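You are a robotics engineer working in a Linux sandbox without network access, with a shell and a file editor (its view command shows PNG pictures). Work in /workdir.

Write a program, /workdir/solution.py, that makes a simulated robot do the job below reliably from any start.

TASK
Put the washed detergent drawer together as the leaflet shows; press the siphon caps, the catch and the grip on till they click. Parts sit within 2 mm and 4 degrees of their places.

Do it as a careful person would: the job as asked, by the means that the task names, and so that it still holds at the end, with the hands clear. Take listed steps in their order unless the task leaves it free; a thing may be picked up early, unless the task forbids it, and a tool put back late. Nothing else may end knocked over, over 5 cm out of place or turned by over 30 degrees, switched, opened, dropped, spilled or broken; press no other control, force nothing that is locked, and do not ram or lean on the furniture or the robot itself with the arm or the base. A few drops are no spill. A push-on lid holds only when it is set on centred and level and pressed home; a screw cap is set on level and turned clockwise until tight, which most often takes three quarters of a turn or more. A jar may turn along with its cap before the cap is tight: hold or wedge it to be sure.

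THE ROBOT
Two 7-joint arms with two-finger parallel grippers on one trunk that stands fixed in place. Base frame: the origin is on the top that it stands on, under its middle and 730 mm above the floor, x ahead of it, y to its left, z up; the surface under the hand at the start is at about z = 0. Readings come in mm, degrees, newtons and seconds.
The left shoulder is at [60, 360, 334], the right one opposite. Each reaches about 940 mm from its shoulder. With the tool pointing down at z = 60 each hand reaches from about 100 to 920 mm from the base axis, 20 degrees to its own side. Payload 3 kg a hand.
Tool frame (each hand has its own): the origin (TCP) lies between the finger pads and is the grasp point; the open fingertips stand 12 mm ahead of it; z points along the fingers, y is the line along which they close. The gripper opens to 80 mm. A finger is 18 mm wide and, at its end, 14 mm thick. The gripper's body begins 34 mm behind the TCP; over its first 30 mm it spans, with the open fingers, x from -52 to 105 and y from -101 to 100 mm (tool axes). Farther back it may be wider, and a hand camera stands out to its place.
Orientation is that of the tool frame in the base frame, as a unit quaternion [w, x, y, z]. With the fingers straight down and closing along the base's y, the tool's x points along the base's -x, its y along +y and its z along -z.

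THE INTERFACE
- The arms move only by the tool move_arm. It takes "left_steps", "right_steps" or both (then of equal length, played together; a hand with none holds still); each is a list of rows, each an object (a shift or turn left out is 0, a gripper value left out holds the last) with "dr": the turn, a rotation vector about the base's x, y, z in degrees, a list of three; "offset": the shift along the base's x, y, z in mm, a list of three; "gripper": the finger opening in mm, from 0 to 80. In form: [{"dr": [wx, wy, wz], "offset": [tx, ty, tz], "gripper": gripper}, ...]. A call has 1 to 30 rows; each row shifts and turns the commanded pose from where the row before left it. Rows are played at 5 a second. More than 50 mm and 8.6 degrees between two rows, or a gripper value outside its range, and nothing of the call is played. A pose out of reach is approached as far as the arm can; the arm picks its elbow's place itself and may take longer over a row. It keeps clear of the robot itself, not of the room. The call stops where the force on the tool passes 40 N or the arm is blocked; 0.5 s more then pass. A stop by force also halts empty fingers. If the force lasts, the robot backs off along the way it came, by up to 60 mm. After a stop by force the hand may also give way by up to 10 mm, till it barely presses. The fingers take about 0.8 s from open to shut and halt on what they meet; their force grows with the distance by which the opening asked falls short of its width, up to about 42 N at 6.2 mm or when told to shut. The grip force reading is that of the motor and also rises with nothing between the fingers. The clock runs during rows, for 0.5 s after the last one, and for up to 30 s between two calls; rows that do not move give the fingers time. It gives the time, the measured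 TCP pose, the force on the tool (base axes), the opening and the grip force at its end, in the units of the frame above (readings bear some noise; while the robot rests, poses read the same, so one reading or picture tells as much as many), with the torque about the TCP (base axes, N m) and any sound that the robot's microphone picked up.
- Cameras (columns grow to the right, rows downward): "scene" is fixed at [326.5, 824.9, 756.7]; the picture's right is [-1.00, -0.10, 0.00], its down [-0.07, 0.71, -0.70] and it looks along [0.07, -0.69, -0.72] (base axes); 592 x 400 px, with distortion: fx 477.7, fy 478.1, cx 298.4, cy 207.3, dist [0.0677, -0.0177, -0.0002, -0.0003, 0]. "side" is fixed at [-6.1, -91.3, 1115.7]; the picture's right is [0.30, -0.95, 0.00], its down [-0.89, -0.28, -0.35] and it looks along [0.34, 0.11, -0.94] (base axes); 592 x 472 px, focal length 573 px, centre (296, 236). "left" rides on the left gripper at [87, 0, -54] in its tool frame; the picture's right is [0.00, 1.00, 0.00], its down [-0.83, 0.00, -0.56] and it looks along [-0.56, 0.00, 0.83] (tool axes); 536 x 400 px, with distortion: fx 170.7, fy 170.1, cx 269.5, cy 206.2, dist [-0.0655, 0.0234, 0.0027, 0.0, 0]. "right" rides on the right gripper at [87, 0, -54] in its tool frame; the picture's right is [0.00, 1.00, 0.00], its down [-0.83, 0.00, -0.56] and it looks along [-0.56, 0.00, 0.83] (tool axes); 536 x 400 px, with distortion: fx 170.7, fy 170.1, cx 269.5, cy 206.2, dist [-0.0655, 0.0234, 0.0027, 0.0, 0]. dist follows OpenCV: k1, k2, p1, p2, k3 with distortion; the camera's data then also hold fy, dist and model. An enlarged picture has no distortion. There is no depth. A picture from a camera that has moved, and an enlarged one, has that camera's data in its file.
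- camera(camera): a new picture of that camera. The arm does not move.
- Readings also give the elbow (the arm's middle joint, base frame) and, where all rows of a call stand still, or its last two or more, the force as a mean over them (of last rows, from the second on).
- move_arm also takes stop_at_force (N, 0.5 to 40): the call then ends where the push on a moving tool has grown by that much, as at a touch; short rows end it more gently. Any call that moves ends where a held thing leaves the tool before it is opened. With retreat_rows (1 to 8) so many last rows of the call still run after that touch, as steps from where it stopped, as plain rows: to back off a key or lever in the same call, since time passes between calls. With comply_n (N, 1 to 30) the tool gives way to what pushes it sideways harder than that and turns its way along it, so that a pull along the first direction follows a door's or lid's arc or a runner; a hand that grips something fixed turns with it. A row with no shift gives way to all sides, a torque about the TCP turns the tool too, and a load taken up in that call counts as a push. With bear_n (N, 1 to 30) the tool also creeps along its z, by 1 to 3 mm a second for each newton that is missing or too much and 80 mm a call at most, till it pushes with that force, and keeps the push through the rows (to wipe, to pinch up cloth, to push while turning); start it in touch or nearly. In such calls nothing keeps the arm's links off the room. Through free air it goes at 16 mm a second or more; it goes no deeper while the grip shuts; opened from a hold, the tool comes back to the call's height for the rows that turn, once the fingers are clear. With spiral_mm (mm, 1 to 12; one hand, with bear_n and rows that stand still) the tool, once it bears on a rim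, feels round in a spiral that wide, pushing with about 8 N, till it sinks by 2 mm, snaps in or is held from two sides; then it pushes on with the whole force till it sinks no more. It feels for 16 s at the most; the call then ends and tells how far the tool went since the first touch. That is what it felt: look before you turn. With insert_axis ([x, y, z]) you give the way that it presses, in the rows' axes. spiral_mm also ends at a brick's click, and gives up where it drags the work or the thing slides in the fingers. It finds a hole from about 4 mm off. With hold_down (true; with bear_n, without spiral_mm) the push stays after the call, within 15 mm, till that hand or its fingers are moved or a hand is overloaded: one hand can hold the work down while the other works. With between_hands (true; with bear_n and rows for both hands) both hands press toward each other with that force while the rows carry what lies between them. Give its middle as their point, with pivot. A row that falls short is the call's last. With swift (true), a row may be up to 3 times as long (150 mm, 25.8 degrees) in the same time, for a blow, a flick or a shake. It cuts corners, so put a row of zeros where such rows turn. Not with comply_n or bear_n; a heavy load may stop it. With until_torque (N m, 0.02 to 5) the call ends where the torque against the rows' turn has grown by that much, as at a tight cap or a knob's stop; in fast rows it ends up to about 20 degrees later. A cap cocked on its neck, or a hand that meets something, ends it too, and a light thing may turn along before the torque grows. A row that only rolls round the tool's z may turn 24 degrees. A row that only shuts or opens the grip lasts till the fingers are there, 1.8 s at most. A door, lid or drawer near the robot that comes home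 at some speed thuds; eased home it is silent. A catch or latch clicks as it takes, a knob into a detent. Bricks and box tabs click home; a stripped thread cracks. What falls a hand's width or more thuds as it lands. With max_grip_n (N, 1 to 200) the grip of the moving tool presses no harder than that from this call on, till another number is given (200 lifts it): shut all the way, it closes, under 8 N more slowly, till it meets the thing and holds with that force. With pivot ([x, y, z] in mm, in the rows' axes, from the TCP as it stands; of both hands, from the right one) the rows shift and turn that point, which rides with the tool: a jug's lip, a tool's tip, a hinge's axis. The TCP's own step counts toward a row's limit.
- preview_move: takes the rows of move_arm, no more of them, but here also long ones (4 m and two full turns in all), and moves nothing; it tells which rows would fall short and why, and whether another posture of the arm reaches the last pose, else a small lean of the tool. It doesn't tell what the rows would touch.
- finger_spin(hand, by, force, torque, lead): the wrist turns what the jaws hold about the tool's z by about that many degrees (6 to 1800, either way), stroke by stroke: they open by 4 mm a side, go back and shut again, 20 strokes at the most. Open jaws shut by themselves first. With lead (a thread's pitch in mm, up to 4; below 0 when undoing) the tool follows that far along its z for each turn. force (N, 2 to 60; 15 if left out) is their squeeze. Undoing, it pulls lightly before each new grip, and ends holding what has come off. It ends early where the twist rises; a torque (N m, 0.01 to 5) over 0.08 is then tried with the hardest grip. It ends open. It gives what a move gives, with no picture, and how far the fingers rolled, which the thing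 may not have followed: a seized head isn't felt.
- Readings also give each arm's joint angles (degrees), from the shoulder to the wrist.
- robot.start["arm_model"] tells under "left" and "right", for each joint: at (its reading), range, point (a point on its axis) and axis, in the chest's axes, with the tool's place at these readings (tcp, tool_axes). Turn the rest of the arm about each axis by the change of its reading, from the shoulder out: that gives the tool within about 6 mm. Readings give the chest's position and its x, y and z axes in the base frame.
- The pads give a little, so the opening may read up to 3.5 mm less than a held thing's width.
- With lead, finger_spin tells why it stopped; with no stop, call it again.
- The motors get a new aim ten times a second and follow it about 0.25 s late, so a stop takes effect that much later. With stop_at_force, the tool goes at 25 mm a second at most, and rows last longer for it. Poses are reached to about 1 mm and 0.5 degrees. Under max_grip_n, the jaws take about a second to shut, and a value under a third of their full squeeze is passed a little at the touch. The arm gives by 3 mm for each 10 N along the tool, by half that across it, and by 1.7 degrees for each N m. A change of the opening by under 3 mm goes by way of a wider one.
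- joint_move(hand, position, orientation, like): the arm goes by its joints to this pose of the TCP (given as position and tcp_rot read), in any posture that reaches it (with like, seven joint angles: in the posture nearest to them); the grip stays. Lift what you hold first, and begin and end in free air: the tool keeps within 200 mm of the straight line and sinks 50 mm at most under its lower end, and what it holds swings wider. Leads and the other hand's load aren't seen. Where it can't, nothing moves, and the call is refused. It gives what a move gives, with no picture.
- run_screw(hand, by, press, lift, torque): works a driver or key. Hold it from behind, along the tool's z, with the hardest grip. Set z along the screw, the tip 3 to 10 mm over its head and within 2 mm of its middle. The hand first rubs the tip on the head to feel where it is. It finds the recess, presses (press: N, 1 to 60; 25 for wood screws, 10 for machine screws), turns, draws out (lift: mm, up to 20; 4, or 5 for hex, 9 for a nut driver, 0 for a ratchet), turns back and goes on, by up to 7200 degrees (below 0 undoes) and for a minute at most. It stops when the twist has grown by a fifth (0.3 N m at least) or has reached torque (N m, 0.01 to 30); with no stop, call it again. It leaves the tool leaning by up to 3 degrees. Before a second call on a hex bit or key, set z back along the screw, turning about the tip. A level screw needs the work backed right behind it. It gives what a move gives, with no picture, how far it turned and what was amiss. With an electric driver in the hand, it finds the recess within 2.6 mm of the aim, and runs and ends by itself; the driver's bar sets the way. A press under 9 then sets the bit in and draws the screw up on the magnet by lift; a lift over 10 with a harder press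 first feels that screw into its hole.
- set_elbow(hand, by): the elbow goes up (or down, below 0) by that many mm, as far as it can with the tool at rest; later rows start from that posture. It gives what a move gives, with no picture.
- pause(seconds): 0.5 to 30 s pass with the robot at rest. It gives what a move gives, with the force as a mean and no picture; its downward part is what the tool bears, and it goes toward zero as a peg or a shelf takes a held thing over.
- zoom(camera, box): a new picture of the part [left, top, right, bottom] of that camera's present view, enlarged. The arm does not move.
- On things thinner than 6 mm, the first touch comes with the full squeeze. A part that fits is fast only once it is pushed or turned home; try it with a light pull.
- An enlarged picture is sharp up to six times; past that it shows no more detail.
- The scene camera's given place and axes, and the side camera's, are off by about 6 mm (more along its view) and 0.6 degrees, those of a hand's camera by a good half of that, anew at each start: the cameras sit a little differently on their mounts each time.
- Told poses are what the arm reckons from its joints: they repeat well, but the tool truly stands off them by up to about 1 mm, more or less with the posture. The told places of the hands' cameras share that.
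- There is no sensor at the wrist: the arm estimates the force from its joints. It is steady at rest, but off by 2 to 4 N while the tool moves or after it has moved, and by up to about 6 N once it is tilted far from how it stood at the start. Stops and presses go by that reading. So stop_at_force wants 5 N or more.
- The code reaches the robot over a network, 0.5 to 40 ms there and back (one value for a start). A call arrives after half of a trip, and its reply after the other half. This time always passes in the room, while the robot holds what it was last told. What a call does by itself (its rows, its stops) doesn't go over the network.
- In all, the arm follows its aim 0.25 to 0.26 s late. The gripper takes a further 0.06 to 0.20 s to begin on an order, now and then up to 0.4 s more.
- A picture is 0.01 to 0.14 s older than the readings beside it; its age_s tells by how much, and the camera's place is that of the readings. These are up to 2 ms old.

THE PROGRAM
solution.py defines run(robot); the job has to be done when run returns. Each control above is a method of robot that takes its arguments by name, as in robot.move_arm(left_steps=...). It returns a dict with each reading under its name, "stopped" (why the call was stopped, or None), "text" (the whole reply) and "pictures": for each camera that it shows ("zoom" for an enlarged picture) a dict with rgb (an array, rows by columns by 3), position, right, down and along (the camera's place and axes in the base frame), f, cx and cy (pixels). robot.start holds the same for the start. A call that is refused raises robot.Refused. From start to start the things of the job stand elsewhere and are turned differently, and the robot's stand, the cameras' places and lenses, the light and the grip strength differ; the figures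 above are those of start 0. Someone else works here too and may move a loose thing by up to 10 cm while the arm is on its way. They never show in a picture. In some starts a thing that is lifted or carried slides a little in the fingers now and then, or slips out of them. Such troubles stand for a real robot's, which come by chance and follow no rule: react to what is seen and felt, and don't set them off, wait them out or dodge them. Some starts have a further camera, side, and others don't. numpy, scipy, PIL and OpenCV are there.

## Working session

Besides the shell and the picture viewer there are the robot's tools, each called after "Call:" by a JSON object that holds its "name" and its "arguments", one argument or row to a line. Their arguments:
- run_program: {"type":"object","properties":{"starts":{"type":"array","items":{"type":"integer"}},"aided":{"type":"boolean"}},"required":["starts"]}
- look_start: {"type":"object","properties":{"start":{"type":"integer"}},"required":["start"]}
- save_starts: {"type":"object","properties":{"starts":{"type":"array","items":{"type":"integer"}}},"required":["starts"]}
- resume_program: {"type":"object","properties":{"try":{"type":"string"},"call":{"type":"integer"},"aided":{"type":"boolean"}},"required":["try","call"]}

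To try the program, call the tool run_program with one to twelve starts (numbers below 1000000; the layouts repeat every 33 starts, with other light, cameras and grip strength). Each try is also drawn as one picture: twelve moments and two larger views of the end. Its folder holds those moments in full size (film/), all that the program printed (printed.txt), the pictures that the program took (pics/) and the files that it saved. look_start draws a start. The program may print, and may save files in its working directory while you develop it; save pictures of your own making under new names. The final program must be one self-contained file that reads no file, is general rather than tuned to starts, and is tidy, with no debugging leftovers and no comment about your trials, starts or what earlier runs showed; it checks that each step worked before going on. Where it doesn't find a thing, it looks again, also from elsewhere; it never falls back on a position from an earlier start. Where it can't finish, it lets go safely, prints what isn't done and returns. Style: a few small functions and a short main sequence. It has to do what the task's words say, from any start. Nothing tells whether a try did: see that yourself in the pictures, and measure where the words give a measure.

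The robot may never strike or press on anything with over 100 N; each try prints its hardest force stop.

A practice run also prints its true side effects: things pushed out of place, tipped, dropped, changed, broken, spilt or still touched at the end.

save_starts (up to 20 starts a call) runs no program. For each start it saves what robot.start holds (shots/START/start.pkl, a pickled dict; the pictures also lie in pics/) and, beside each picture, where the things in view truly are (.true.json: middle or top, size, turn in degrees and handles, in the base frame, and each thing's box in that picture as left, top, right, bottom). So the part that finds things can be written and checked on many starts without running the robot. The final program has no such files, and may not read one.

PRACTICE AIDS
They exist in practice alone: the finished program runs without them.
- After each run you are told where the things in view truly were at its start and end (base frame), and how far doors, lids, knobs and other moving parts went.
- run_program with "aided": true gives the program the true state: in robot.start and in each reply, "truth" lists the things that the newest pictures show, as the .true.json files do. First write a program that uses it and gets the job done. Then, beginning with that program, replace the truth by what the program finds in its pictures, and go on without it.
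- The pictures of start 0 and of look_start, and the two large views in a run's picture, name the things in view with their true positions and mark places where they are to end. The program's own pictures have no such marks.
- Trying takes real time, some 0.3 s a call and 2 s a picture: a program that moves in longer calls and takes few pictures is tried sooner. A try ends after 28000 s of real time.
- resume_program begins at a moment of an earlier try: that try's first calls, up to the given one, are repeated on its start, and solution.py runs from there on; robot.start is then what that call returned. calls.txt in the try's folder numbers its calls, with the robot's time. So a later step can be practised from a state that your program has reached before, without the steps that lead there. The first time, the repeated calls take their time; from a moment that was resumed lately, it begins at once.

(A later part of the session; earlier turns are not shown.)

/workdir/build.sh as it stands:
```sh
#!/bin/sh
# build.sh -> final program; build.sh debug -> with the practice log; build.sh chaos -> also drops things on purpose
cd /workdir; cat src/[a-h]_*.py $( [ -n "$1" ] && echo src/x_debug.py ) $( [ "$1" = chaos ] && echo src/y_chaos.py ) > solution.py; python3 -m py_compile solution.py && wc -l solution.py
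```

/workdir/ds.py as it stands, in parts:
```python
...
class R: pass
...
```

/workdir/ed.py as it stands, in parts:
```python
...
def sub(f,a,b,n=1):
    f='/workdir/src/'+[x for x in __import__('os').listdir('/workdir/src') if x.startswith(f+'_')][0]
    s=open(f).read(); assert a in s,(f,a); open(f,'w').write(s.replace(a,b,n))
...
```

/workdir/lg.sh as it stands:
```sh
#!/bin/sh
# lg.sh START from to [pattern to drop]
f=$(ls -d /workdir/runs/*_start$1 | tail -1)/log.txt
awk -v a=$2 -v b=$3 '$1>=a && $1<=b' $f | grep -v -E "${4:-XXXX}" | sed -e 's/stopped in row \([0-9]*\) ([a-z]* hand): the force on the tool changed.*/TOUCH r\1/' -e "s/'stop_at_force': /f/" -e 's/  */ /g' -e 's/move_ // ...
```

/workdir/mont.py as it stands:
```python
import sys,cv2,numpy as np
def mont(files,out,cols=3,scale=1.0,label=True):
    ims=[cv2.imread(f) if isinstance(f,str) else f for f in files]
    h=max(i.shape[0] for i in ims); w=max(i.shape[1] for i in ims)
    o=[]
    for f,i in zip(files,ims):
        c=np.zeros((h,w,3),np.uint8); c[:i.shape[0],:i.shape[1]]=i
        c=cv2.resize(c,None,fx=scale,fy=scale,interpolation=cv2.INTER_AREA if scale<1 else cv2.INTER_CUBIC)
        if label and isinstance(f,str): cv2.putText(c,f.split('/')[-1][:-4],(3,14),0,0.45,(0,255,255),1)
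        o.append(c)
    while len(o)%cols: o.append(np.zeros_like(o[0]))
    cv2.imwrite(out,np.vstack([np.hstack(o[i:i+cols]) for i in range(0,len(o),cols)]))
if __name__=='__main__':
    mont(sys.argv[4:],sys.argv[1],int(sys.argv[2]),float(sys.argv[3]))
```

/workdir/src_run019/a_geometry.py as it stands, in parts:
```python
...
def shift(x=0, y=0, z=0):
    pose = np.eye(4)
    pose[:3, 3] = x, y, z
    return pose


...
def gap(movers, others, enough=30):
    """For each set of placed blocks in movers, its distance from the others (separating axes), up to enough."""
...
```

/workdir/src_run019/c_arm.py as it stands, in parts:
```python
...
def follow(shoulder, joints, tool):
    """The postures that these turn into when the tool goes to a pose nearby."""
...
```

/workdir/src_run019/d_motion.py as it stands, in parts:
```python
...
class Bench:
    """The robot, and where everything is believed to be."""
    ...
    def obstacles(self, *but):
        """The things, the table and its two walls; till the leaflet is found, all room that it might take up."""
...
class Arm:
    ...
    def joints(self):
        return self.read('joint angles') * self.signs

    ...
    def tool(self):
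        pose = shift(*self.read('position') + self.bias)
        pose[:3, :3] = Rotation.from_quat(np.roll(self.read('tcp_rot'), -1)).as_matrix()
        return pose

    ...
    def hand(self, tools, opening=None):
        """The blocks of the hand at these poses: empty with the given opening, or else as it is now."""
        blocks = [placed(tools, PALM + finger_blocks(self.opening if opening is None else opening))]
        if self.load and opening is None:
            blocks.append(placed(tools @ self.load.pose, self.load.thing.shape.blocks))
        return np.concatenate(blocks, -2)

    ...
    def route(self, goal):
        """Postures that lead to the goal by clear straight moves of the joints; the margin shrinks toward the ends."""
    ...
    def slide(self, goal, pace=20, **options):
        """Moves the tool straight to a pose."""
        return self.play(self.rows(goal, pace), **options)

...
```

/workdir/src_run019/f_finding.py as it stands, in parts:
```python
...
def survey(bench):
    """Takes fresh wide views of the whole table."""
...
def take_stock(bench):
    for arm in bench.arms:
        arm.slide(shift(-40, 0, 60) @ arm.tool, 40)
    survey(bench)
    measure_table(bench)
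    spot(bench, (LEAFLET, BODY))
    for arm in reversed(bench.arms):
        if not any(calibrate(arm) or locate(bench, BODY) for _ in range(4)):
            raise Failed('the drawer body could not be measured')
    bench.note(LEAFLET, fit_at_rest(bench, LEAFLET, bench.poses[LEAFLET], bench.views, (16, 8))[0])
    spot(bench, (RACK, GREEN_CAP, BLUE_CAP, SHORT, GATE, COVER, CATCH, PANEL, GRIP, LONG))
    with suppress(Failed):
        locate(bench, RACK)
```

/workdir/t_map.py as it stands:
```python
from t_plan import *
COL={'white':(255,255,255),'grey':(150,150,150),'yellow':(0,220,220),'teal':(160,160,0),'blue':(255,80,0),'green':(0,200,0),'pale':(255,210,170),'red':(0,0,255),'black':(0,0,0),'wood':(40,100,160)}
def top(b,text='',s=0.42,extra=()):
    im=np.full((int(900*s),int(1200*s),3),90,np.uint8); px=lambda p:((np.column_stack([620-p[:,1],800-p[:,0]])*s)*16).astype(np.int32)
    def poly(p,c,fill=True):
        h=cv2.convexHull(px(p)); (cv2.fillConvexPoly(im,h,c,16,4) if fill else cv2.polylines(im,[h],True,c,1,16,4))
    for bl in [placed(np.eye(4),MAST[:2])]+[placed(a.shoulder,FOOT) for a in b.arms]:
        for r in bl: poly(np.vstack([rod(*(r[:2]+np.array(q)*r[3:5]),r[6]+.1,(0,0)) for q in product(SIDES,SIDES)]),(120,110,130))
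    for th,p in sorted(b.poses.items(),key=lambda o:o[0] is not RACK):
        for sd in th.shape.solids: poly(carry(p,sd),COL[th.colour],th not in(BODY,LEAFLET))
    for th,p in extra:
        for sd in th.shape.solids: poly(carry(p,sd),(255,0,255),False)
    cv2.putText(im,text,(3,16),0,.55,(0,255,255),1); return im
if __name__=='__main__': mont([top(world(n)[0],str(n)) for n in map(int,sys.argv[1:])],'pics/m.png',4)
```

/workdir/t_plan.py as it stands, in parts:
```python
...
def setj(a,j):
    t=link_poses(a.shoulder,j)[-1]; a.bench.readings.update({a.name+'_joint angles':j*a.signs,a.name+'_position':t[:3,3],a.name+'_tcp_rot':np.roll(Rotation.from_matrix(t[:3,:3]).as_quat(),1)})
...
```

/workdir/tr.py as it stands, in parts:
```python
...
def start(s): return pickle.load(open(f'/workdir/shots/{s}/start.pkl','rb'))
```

```bash
cd /workdir && ./lg.sh 130 205 250 'go . joint' 190 | tail -70
```

```text
 218 427 truth filling cover (383.0, 69.0, 98.0) -87.0 0
 218 429 > aim left
 219 429 fit 75 view 51 filling cover match 0.55 moved [ 0.1 0.2 -0.7 -0.1 0.1 -0.3] [383.4 69. 87.2] yaw -87.3 tilt 0.1
 220 429 fit 76 view 52 drawer body match 0.53 moved [-0.2 -0.2 -0.3 -0. 0.1 -0. ] [346.3 65.5 -0.3] yaw -87.0 tilt 0.1
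 220 429 < aim left cpu 0 
 221 429 truth filling cover (382.0, 68.0, 83.0) -87.0 0
 221 429 approach l 3 [ -0.9 -1.3 -11.5] {f12} -> [382.0, 66.2, 94.8] F [-1.1, -0.6, -1.6] w 7.5 
 222 431 truth filling cover (381.0, 68.0, 73.0) -87.0 0
 222 431 approach l 2 [-0.1 0.7 -9.6] {f12} -> [381.2, 67.0, 84.7] F [-1.7, -0.2, -1.3] w 7.5 
 223 432 truth filling cover (382.0, 68.0, 66.0) -87.0 0
 223 432 approach l 2 [ 0.7 -0.1 -6.5] {f12} -> [381.9, 66.6, 78.3] F [-1.8, 0.0, -2.0] w 7.5 
 223 432 > press_home left
 224 432 truth filling cover (383.0, 68.0, 64.0) -87.0 2
 224 432 press_home l 8 [ 0. 0. -15.1] {f8} -> [382.9, 66.2, 75.2] F [-1.4, -0.2, -1.7] w 7.5 TOUCH r5
 225 434 truth detergent drawer body (348.0, 51.0, 28.0) -87.0 0
 225 434 truth liquid gate (317.0, 13.0, 35.0) -177.0 0
 225 434 truth filling cover (383.0, 68.0, 62.0) -87.0 0
 225 434 truth siphon cap (381.0, 127.0, 27.0) -71.0 0
 225 434 truth siphon cap (388.0, 8.0, 27.0) -18.0 0
 225 434 feel_around l 29 [0. 0. 0.] {'bear_n': 6, 'insert_axis': [0, 0, -1]} -> [382.7, 66.5, 73.3] F [-1.5, -1.2, 3.2] w 7.5 
 226 440 truth detergent drawer body (348.0, 52.0, 28.0) -87.0 0
 226 440 truth siphon cap (381.0, 128.0, 27.0) -71.0 0
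 226 440 press_home l 6 [ 0. 0. -10.1] {f8} -> [382.6, 66.6, 73.3] F [-1.3, 0.2, -2.1] w 7.5 TOUCH r3
 227 442 truth short divider (384.0, 66.0, 27.0) -177.0 0
 227 442 truth filling cover (383.0, 67.0, 62.0) -87.0 0
 227 442 truth siphon cap (382.0, 127.0, 27.0) -71.0 0
 227 442 truth siphon cap (388.0, 7.0, 27.0) -19.0 0
 227 442 feel_around l 29 [ 0. -0. 0.] {'bear_n': 6, 'insert_axis': [0, 0, -1]} -> [383.2, 65.9, 73.1] F [-0.4, -0.8, 3.1] w 7.5 
 228 448 truth short divider (384.0, 67.0, 27.0) -177.0 0
 228 448 press_home l 5 [ 0. 0. -9.9] {f8} -> [382.4, 66.5, 72.9] F [-2.3, 0.3, -0.6] w 7.5 TOUCH r2
 229 449 truth detergent drawer body (349.0, 52.0, 28.0) -87.0 0
 229 449 truth long divider (351.0, 66.0, 30.0) -87.0 0
 229 449 truth liquid gate (317.0, 14.0, 35.0) -178.0 0
 229 449 truth siphon cap (382.0, 128.0, 27.0) -71.0 0
 229 449 truth siphon cap (388.0, 8.0, 27.0) -19.0 0
 229 449 feel_around l 29 [0. 0. 0.] {'bear_n': 6, 'insert_axis': [0, 0, -1]} -> [382.8, 66.7, 72.9] F [0.8, -0.1, 2.8] w 7.5 
 230 455 truth long divider (350.0, 66.0, 30.0) -87.0 0
 230 455 truth short divider (384.0, 68.0, 27.0) -177.0 0
 230 455 truth siphon cap (387.0, 8.0, 27.0) -19.0 0
 230 455 press_home l 5 [ 0. 0. -9.7] {f8} -> [382.4, 66.9, 72.9] F [-0.5, -0.5, 0.0] w 7.5 TOUCH r3
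 231 456 truth filling cover (382.0, 68.0, 72.0) -87.0 0
 231 456 is_fast l 5 [ 0. 0. 10.] {f12} -> [382.0, 66.8, 83.2] F [-0.8, 1.1, -2.0] w 7.5 
 232 458 fit 77 view 53 drawer body match 0.58 moved [ 1. 0.8 -4.3 0.1 0.3 -0.2] [347.3 66.3 -0.6] yaw -87.2 tilt 0.4
 232 458 < FAILED press_home left : the filling cover did not go home
 233 458 truth filling cover (382.0, 69.0, 95.0) -87.0 0
 233 458 insert l 5 [ 0. 0. 22.7] -> [382.1, 67.1, 105.7] F [-0.3, 1.3, -1.2] w 7.5 
 233 460 < FAILED insert left : the filling cover did not go home
 233 460 > next_move filling cover
 233 460 < next_move filling cover cpu 1 
 233 460 > insert left
 234 460 truth filling cover (382.0, 68.0, 95.0) -87.0 0
 234 461 > aim left
 235 461 fit 78 view 54 filling cover match 0.57 moved [ 0. 0. -3.9 0.1 0. 0.1] [382.9 68.1 84.1] yaw -87.1 tilt 0.4
 239 466 fit 79 view 56 drawer body match 0.46 moved [-0.4 1.1 0.1 0. 0.1 -0.3] [346. 66.6 0.1] yaw -87.3 tilt 0.1
 242 471 fit 80 view 57 drawer body match 0.55 moved [ 1.5 -0.2 -0.5 -0. 0.1 0.2] [347.5 66.5 -0.5] yaw -87.2 tilt 0.1
 242 471 < aim left cpu 2 
 243 471 truth filling cover (383.0, 68.0, 86.0) -87.0 0
 243 471 approach l 2 [ 0.6 -0.1 -8.6] {f12} -> [382.8, 66.7, 97.4] F [-1.3, 0.3, -1.3] w 7.3 
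 244 472 truth filling cover (382.0, 69.0, 77.0) -87.0 1
 244 472 approach l 2 [-0.1 0.2 -8.8] {f12} -> [382.4, 67.3, 88.6] F [-1.4, -0.1, -1.6] w 7.3 
 245 473 truth filling cover (383.0, 68.0, 71.0) -87.0 1
 245 473 approach l 2 [ 0.3 -0.4 -7. ] {f12} -> [383.1, 66.5, 82.0] F [-0.6, 0.4, -0.9] w 7.3 
 245 474 > press_home left
 246 474 press_home l 8 [ 0. 0. -15.4] {f8} -> [383.4, 66.5, 72.9] F [-1.1, 0.1, -1.8] w 7.5 TOUCH r8
 247 476 press_home l 16 [ 0. 0. -16.] {f14} -> [383.3, 66.6, 72.9] F [-1.3, 0.5, -0.4] w 7.5 TOUCH r7
 247 478 left over [ 0.6 -0.3 0.3 -0.3 -0.1 0.2]
 247 478 < press_home left cpu 0 
 248 478 release l 1 [0 0 0] -> [383.3, 66.6, 72.9] F [-1.3, 0.3, -1.1] w 17.4 
 249 480 release l 5 [ 0. 0. 60.] -> [382.7, 67.1, 133.3] F [-2.8, -0.6, -1.3] w 80.1 
 249 482 > looks_seated filling cover
```

```bash
cd /workdir && cat rl.py; python3 rl.py 127 3 0.9 f72 f74 f76 f92 v17 v18; ./lg.sh 127 61 110 'truth|go . joint| fit ' 150 | head -50
```

```text
"""run logs: python3 rl.py RUN cols scale f12 v7 ... (f = fit overlay, v = plain view, w = view with all believed poses); RUN:f12 for other runs"""
from ds import *
class Stub: pass
_C={}
def runlog(r):
    if r not in _C: _C[r]=pickle.load(open(glob.glob(f'/workdir/runs/*{r}/log.pkl' if 'start' in r else f'/workdir/runs/*_start{r}/log.pkl') and sorted(glob.glob(f'/workdir/runs/*{r}/log.pkl' if 'start' in r else f'/workdir/runs/*_start{r}/log.pkl'))[-1],'rb'))
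    return _C[r]
def view(D,i):
    d=D['views'][i]; v=View.__new__(View); v.arm=Stub(); v.arm.mount=d['mount']; v.arm.name=d['arm']; v.lens,v.tool,v.robot=d['lens'],d['tool'],d['robot']
    v.rgb=cv2.imdecode(d['jpg'],1); v.tones=np.log(cv2.GaussianBlur(v.rgb.astype(np.float32),(0,0),0.7)+12); v.size=np.array(v.rgb.shape[1::-1]); v.poses={BY[k]:p for k,p in d['poses'].items()}
    if 'tone' not in D:
        D['tone']={}; W=[view(D,k) for k in range(8) if D['views'][k]['wide']]; D['tone']={a:np.median([w.table_tone for w in W if w.arm.name==a],0) for a in ('left','right')}
    v.arm.table_tone=D['tone'].get(d['arm']); return v
def bench_at(D,k):
    m=D['marks'][k] if isinstance(k,int) else [m for m in D['marks'] if k in m['label']][-1]; r=R(); r.start=D['start']; b=Bench(r); b.readings.update(m['readings'])
    b.poses={BY[n]:p for n,p in m['poses'].items()}; b.fitted=[BY[n] for n in m['fitted']]; b.area=m['area']; b.views=[view(D,i) for i in m['views']]
    for a,(mt,ld,h) in zip(b.arms,m['arms']): a.mount,a.load,a.bias=mt,ld and Grasp(BY[ld[0]],*ld[1:]),h
    view(D,0)
    for a in b.arms: a.table_tone=D['tone'][a.name]
    for v in b.views: v.arm=b.arms[v.arm.name=='right']
    return b
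def rundir(r): return sorted(glob.glob(f'/workdir/runs/*{r}' if 'start' in r else f'/workdir/runs/*_start{r}'))[-1]
def truth_at(r,n):
    import re
    T={}
    for l in open(rundir(r)+'/log.txt'):
        m=re.match(r' *(\d+) +\d+ +truth (.*) \((.*)\) (\S+) (\S+)',l)
        if m and int(m[1])<=n: T[m[2]]=(np.array(eval(m[3])),float(m[4]),float(m[5]))
    return T
if __name__=='__main__':
    ims=[]
    for a in sys.argv[4:]:
        r,a=a.split(':') if ':' in a else (sys.argv[1],a); D=runlog(r); i=int(a[1:])
        if a[0]=='f': f=D['fits'][i]; ims.append(draw(view(D,f['view']),[(BY[f['thing']],f['pose'])],1,f['screens'],f"{r} {a} {f['match']:.2f}"))
        else: v=view(D,i); ims.append(draw(v,v.poses.items() if a[0]=='w' else [],1,None,f'{r} {a}'))
    mont(ims,'pics/m.png',int(sys.argv[2]),float(sys.argv[3]))
 61 173 < inspect long divider cpu 7 False
 61 173 > look_around
 78 204 < look_around cpu 2 
 78 204 > search long divider
 78 204 < search long divider cpu 6 [542.5 399.8 6.9] yaw -115.7 tilt 90.0
 78 204 > inspect long divider
 81 214 < inspect long divider cpu 2 True
 81 214 < next_move long divider cpu 33 
 81 214 > pick left
 84 233 grab l 1 [0 0 0] -> [554.7, 365.1, 72.7] F [0.4, 0.7, 0.9] w 67.0 
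 85 234 approach l 6 [ -0.3 1.8 -29.7] {f12} -> [555.0, 367.2, 42.5] F [-0.5, 0.2, 0.7] w 67.0 
 86 236 approach l 4 [ -0.6 -0.3 -17.5] {f12} -> [554.9, 367.4, 25.7] F [0.3, -0.1, 0.5] w 67.0 
 87 238 approach l 3 [ -0.5 -0.5 -12.7] {f12} -> [554.2, 366.1, 13.1] F [0.9, 0.1, -0.3] w 67.0 
 88 239 grab l 1 [0 0 0] -> [554.2, 365.9, 12.8] F [0.5, -0.1, 0.7] w 50.0 
 89 240 pick l 4 [ 0. 0. 31.] -> [553.6, 365.8, 44.2] F [0.0, 0.1, -0.4] w 50.0 
 89 242 < pick left cpu 0 
 89 242 > next_move long divider
 89 242 < next_move long divider cpu 9 
 89 242 > hand_over left
 105 274 grab r 1 [0 0 0] -> [373.5, -110.8, 225.7] F [-1.7, 0.2, -1.6] w 20.4 
 106 275 approach r 6 [ -9. 20.9 -19.2] {f12} -> [364.8, -89.3, 206.4] F [-1.5, 0.0, -0.3] w 20.4 
 107 277 approach r 4 [ -5.6 11.9 -11.8] {f12} -> [359.9, -77.1, 195.3] F [-2.0, 0.7, -0.4] w 20.4 
 108 278 approach r 3 [-4.2 8. -8.6] {f12} -> [354.9, -69.7, 186.1] F [-2.3, -0.1, 0.3] w 20.4 
 109 280 grab r 1 [0 0 0] -> [354.8, -69.6, 186.1] F [-2.3, 0.8, 0.9] w 3.6 
 110 280 release l 1 [0 0 0] -> [283.3, -50.0, 186.6] F [0.6, 0.3, 0.5] w 60.0 
```

View /workdir/pics/m.png

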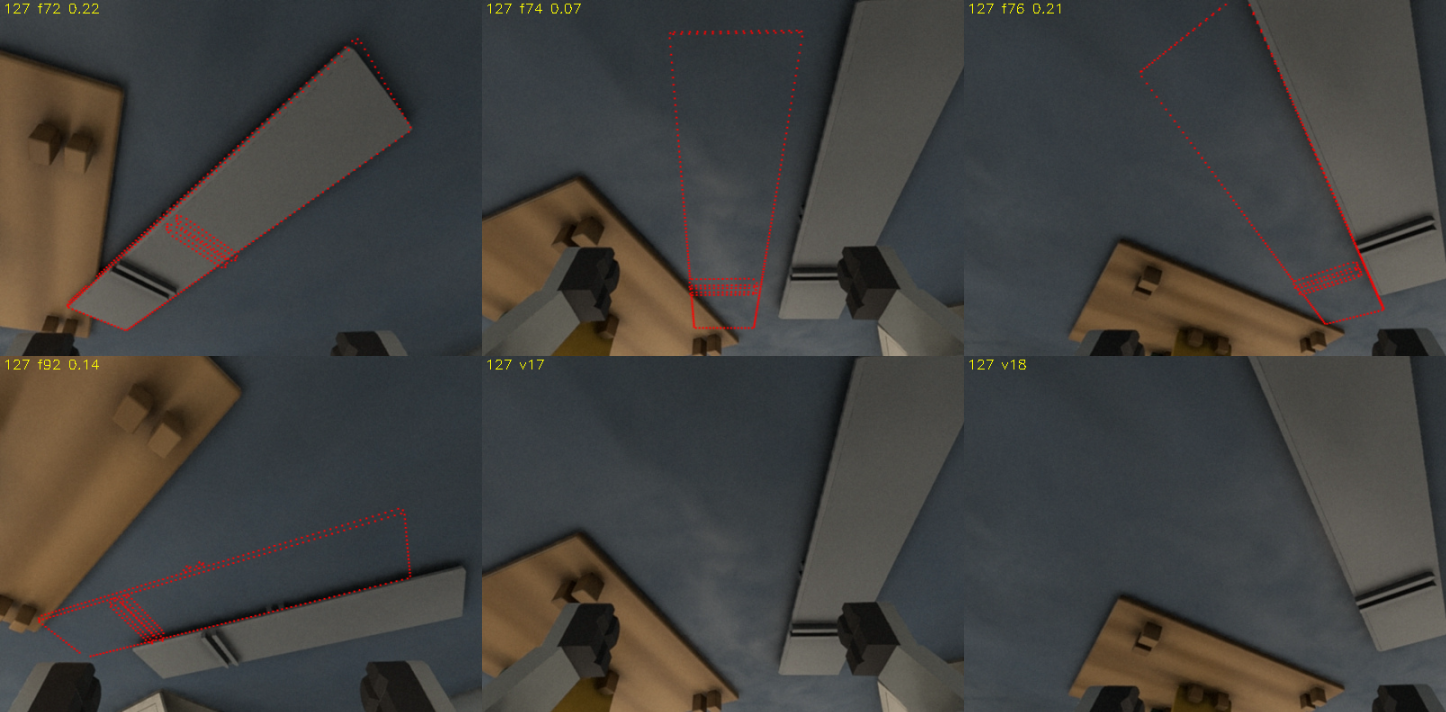

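```bash
cd /workdir && cat ed.py ds.py | head -60; python3 - <<'E'
from ed import *
sub('f','''        arm.slide(shift(-40, 0, 60) @ arm.tool, 40)
''','''        position = arm.tool[:3, 3]
        arm.slide(shift(*(position + (-40, 0, 60)).clip((300, -600, 340), (570, 340, 450)) - position) @ arm.tool, 40)
''')
E
cat > t_start.py <<'E'
from t_plan import *
import t_plan
rnd=np.random.default_rng(1)
for n in range(40):
    r=R(); r.start=tr.start(n%33); b=Bench(r); t=time.time(); out=[]
    for a in b.arms:
        pos=a.tool[:3,3]; goal=(pos+(-40,0,60)+rnd.normal(0,25,3)).clip((300,-600,340),(570,340,450)); j=a.joints[None]; T=a.tool
        for k in np.linspace(0,1,8): j=follow(a.shoulder,j,shift(*(goal-pos)*k)@T)
        setj(a,j[0])
    def go(a,goal):
        if abs(goal-a.joints).max()<1: return
        if goal is not a.REST: go(a.other,a.REST)
        g=gap(a.hand(a.tool[None]),b.obstacles())[0]
        try: out.append('%s%d'%(a.name[0],len(a.route(goal)))+('!%.0f'%g if g<2 else ''))
        except Failed: out.append('NOROUTE')
        setj(a,goal)
    Arm.go=go; Arm.picture=lambda a:1
    survey(b); print(n,len(b.views),' '.join(out),'%.0fs'%(time.time()-t),flush=True)
E
python3 t_start.py | awk '{printf "%s; ", $0} NR%2==0{print ""}'; tail -17 o1.txt
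```

```text
import re
def sub(f,a,b,n=1):
    f='/workdir/src/'+[x for x in __import__('os').listdir('/workdir/src') if x.startswith(f+'_')][0]
    s=open(f).read(); assert a in s,(f,a); open(f,'w').write(s.replace(a,b,n))
def redef(f,name,new):
    """replace a def (top level or method) by new text"""
    f='/workdir/src/'+[x for x in __import__('os').listdir('/workdir/src') if x.startswith(f+'_')][0]
    L=open(f).read().split('\n'); i=[k for k,l in enumerate(L) if re.match(r' {0,4}def %s\('%name,l)]; assert len(i)==1,(name,i); i=i[0]
    ind=len(L[i])-len(L[i].lstrip()); j=i+1
    while j<len(L) and (not L[j].strip() or len(L[j])-len(L[j].lstrip())>ind): j+=1
    while not L[j-1].strip(): j-=1
    if not new:
        while j<len(L)-1 and not L[j].strip(): j+=1
    L[i:j]=new.strip('\n').split('\n') if new else []; open(f,'w').write('\n'.join(L))
"""offline access to the collected pictures through the program's own classes"""
import glob,pickle,time,sys,os
os.environ['OPENBLAS_NUM_THREADS']='1'
import numpy as np
np.set_printoptions(suppress=True,precision=2,linewidth=170)
for f in sorted(glob.glob('/workdir/%s/[a-h]_*.py'%os.environ.get('SRC','src'))): exec(compile(open(f).read(),f,'exec'))
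from mont import mont
NAMES={'detergent drawer body':BODY,'leaflet':LEAFLET,'long divider':LONG,'short divider':SHORT,'liquid gate':GATE,'filling cover':COVER,'front panel':PANEL,'pull grip':GRIP,'release catch':CATCH}
ALL=[LEAFLET,BODY,RACK]+STEPS; BY={t.name:t for t in ALL}
def true_poses(truth):
    out={}; caps=[STEPS[3],STEPS[4]]
    for t in truth:
        th=NAMES.get(t['name']) or caps.pop(0)
        tilt=90 if t['tilt']>45 else 0
        out[th]=shift(*t['centre'])@turn(Z,t['yaw'])@turn(X,tilt)@shift(*-th.shape.middle)
    if SHORT in out: out[RACK]=shift(*out[SHORT][:2,3])
    return out
class R: pass
def dataset(n,run='008'):
    L,S=pickle.load(open(f'/workdir/runs/{run}_start{n}/log.pkl','rb')); r=R(); r.start=S; b=Bench(r); V=[]
    for l in L:
        b.readings.update(l['state']); v=View(b.arms[l['cam']=='right'],l); v.tag=l['tag']; V.append(v)
    return b,V,true_poses(S['truth'])
RUNS=[35,37,42,44,50,52,57,59,63,65]
def draw(v,items,sc=1,screens=None,text=''):
    im=cv2.resize(v.rgb[:,:,::-1],None,fx=sc,fy=sc,interpolation=cv2.INTER_CUBIC if sc>1 else cv2.INTER_AREA)
    for th,pose in items:
        p=carry(pose,th.shape.edges(carry(inv(pose),v.camera[:3,3]))[0]); p=p[v.shows(p,np.zeros((0,16)) if screens is None else screens)]
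        for q in v.pixels(p): cv2.circle(im,tuple((((q+.5)*sc-.5)*16).round().astype(int)),8,(0,255,255) if th is CATCH else (0,0,255),-1,cv2.LINE_AA,4)
    cv2.putText(im,text,(3,14),0,0.5,(0,255,255),1)
    return im
0 8 r1 l2 l1 l1 l1 l2 r1 r1 r1 r1 0s; 1 8 r1 l1 l1 l1 l1 l2 r1 r1 r1 r1 0s; 
2 8 r1 l1 l1 l1 l1 l2 r1 r1 r1 r1 0s; 3 8 r1 l1 l1 l1 l1 l2 r1 r1 r1 r1 0s; 
4 8 r1 l1 l1 l1 l1 l2 r1 r1 r1 r1 0s; 5 8 r1 l2 l1 l1 l1 l2 r1 r1 r1 r1 1s; 
6 8 r1 l2 l1 l1 l1 l2 r1 r1 r1 r1 0s; 7 8 r1 l2 l1 l1 l1 l2 r1 r1 r1 r1 0s; 
8 8 r1 l1 l1 l1 l1 l2 r1 r1 r1 r1 0s; 9 8 r1 l1 l1 l1 l1 l2 r1 r1 r1 r1 0s; 
10 8 r1 l2 l1 l1 l1 l2 r1 r1 r1 r1 0s; 11 8 r1 l1 l1 l1 l1 l2 r1 r1 r1 r1 0s; 
12 8 r1 l2 l1 l1 l1 l2 r1 r1 r1 r1 0s; 13 8 r1 l2 l1 l1 l1 l2 r1 r1 r1 r1 0s; 
14 8 r1 l2 l1 l1 l1 l2 r1 r1 r1 r1 0s; 15 8 r1 l2 l1 l1 l1 l2 r1 r1 r1 r1 0s; 
16 8 r1 l2 l1 l1 l1 l2 r1 r1 r1 r1 0s; 17 8 r1 l1 l1 l1 l1 l2 r1 r1 r1 r1 0s; 
18 8 r1 l1 l1 l1 l1 l2 r1 r1 r1 r1 0s; 19 8 r1 l1 l1 l1 l1 l2 r1 r1 r1 r1 0s; 
20 8 r1 l2 l1 l1 l1 l2 r1 r1 r1 r1 0s; 21 8 r1 l1 l1 l1 l1 l2 r1 r1 r1 r1 0s; 
22 8 r1 l1 l1 l1 l1 l2 r1 r1 r1 r1 0s; 23 8 r1 l1 l1 l1 l1 l2 r1 r1 r1 r1 0s; 
24 8 r1 l1 l1 l1 l1 l2 r1 r1 r1 r1 0s; 25 8 r1 l1 l1 l1 l1 l2 r1 r1 r1 r1 0s; 
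26 8 r1 l1 l1 l1 l1 l2 r1 r1 r1 r1 0s; 27 8 r1 l2 l1 l1 l1 l2 r1 r1 r1 r1 0s; 
28 8 r1 l2 l1 l1 l1 l2 r1 r1 r1 r1 0s; 29 8 r1 l1 l1 l1 l1 l2 r1 r1 r1 r1 0s; 
30 8 r1 l1 l1 l1 l1 l2 r1 r1 r1 r1 0s; 31 8 r1 l2 l1 l1 l1 l2 r1 r1 r1 r1 0s; 
32 8 r1 l1 l1 l1 l1 l2 r1 r1 r1 r1 0s; 33 8 r1 l2 l1 l1 l1 l2 r1 r1 r1 r1 0s; 
34 8 r1 l1 l1 l1 l1 l2 r1 r1 r1 r1 0s; 35 8 r1 l1 l1 l1 l1 l2 r1 r1 r1 r1 0s; 
36 8 r1 l1 l1 l1 l1 l2 r1 r1 r1 r1 0s; 37 8 r1 l1 l1 l1 l1 l2 r1 r1 r1 r1 0s; 
38 8 r1 l2 l1 l1 l1 l2 r1 r1 r1 r1 0s; 39 8 r1 l2 l1 l1 l1 l2 r1 r1 r1 r1 0s; 
0  | l0 | r15 | r15 | r0 | l0 | l0 | l0 | r0 | l0 57s
1  | r0 | r15 | r15 | l0 | r0 | l0 | cat l0 down(catch 215,-110 t0>0) r15 | r0 | r0 169s
2  | r0 | r0 | r15 | l0#6 | l0 | r30 | cat r0 down(catch 290,-135 t0>0) l15 | pan drag[-3.  0. 12.] r0 | r0 320s
3  | r0 | r0 | r0 | r15 | l0 | r15 | cat l30 down(catch 590,440 t0>0) l0 | r0 | l0 108s
4  | div l0 over(100,-22) | r15 | l45*4 | cap r0 down(panel 465,-385 t0>0) r45 down(n cap 590,-185 t0>0) r0 | l0 | r15 | r0 | r15 | gri l0 down( grip 315,-185 t0>0) r30 171s
5  | r0 | r15 | r15 | r0 | r0 | l0 | l0 | l0 | l0 58s
6  | l0 | r0 | r0 | r0 | r0 | r0 | l0 | r0 | r0 42s
7  | r0 | r0 | r0 | r0 | r0 | r45 | l0#8 | r0 | r0 52s
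8  | div l15*16 down(vider 340,-410 t0>0) l0 | r15 | r15 | l0 | r0 | r15 | l0 | l0 | l0 119s
9  | r0 | r0 | r0 | r0 | r45 | l0 | cat l15 down(catch 240,-235 t0>0) l0 | r0 | r0 108s
10  | r0 | r0 | r0 | l0 | l0 | cov r0 down(panel 465,140 t0>0) r0 | l15 | l0 | l0 68s
11  | div r15 over(23,-75) | r0 | r0 | l0 | cap r60 down(n cap 490,-560 t0>0) r0 | r45 | l0 | l0 | r0 88s
12  | r0 | r0 | r0 | l0 | l0 | l0 | cat l0 down(catch 240,-210 t0>0) l0 | r0 | r0 53s
13  | div l0 over(75,-22) | r0 | r0 | l0 | l0 | l0 | l0 | r0 | r0 65s
14  | r0 | r0 | r0 | r0 | r0 | l0 | l0 | r0 | l0 39s
15  | l0 | r15 | r15 | l0 | r0 | l15 | cat l0 down(catch 390,-360 t0>0) r0 | r0 | r0 44s
16  | l0 | r0 | r0 | l0 | r0 | r0 | l15#8 | r0 | r0 34s
```

```bash
cd /workdir; ps aux | grep t_nr2 | head -3; cat t_fall.py; cat t_fmap.py
```

```text
agent     9619  0.0  0.0   4320  2684 ?        S    01:22   0:00 grep t_nr2
"""offline: part k of layout n fallen somewhere on its way; python3 t_fall.py seeds..."""
from t_plan import *
import t_plan
def go(a,j):
    if not a.other.load: setj(a.other,a.REST)
    setj(a,j)
t_plan.go=go
def case(seed):
    r=np.random.default_rng(seed); th=[LONG,SHORT,GATE,BLUE_CAP,COVER,CATCH,PANEL,GRIP][seed%8]
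    while True:
        n=int(r.integers(33)); b,T=world(n)
        if th in T: break
    for p in STEPS[:STEPS.index(th)]: b.count_as_fitted(p)
    while True:
        spin=np.eye(4); spin[:3,:3]=Rotation.random(random_state=r).as_matrix()
        if th is BLUE_CAP: spin=spin@turn(Z,np.degrees(np.arctan2(-spin[Z,X],spin[Z,Y])))
        rest=th.shape.laid(spin@shift(*-th.shape.middle))
        if np.ptp(carry(rest,th.shape.corners)[:,2])>max(45,1.6*th.shape.size.min()) and tilt_of(rest)>1 or th.plate and tilt_of(rest)<1: continue
        at=T[th][:2,3]+r.uniform()*((b.poses[BODY]@th.seat)-T[th])[:2,3]+r.normal(0,30,2); p=shift(*at)@rest
        if room_along(b,th,p[None])[0]>0: break
    b.poses[th]=p; return b,th,n,p
if __name__=='__main__':
    for seed in map(int,sys.argv[1:]):
        b,th,n,p=case(seed); t=time.time(); room=room_along(b,th,p[None])[0]
        print(seed,'L%d'%n,th.name[-7:],p[:2,3].round(),'t%.0f room %.0f'%(tilt_of(p),room),simulate(b,[th]),'%.0fs'%(time.time()-t),flush=True)
from t_fall import *
from t_map import top
mont([top(case(int(s))[0],s,.4) for s in sys.argv[1:]],'pics/m.png',3)
```

```bash
cd /workdir && ./build.sh chaos
```

```text
1839 solution.py
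```

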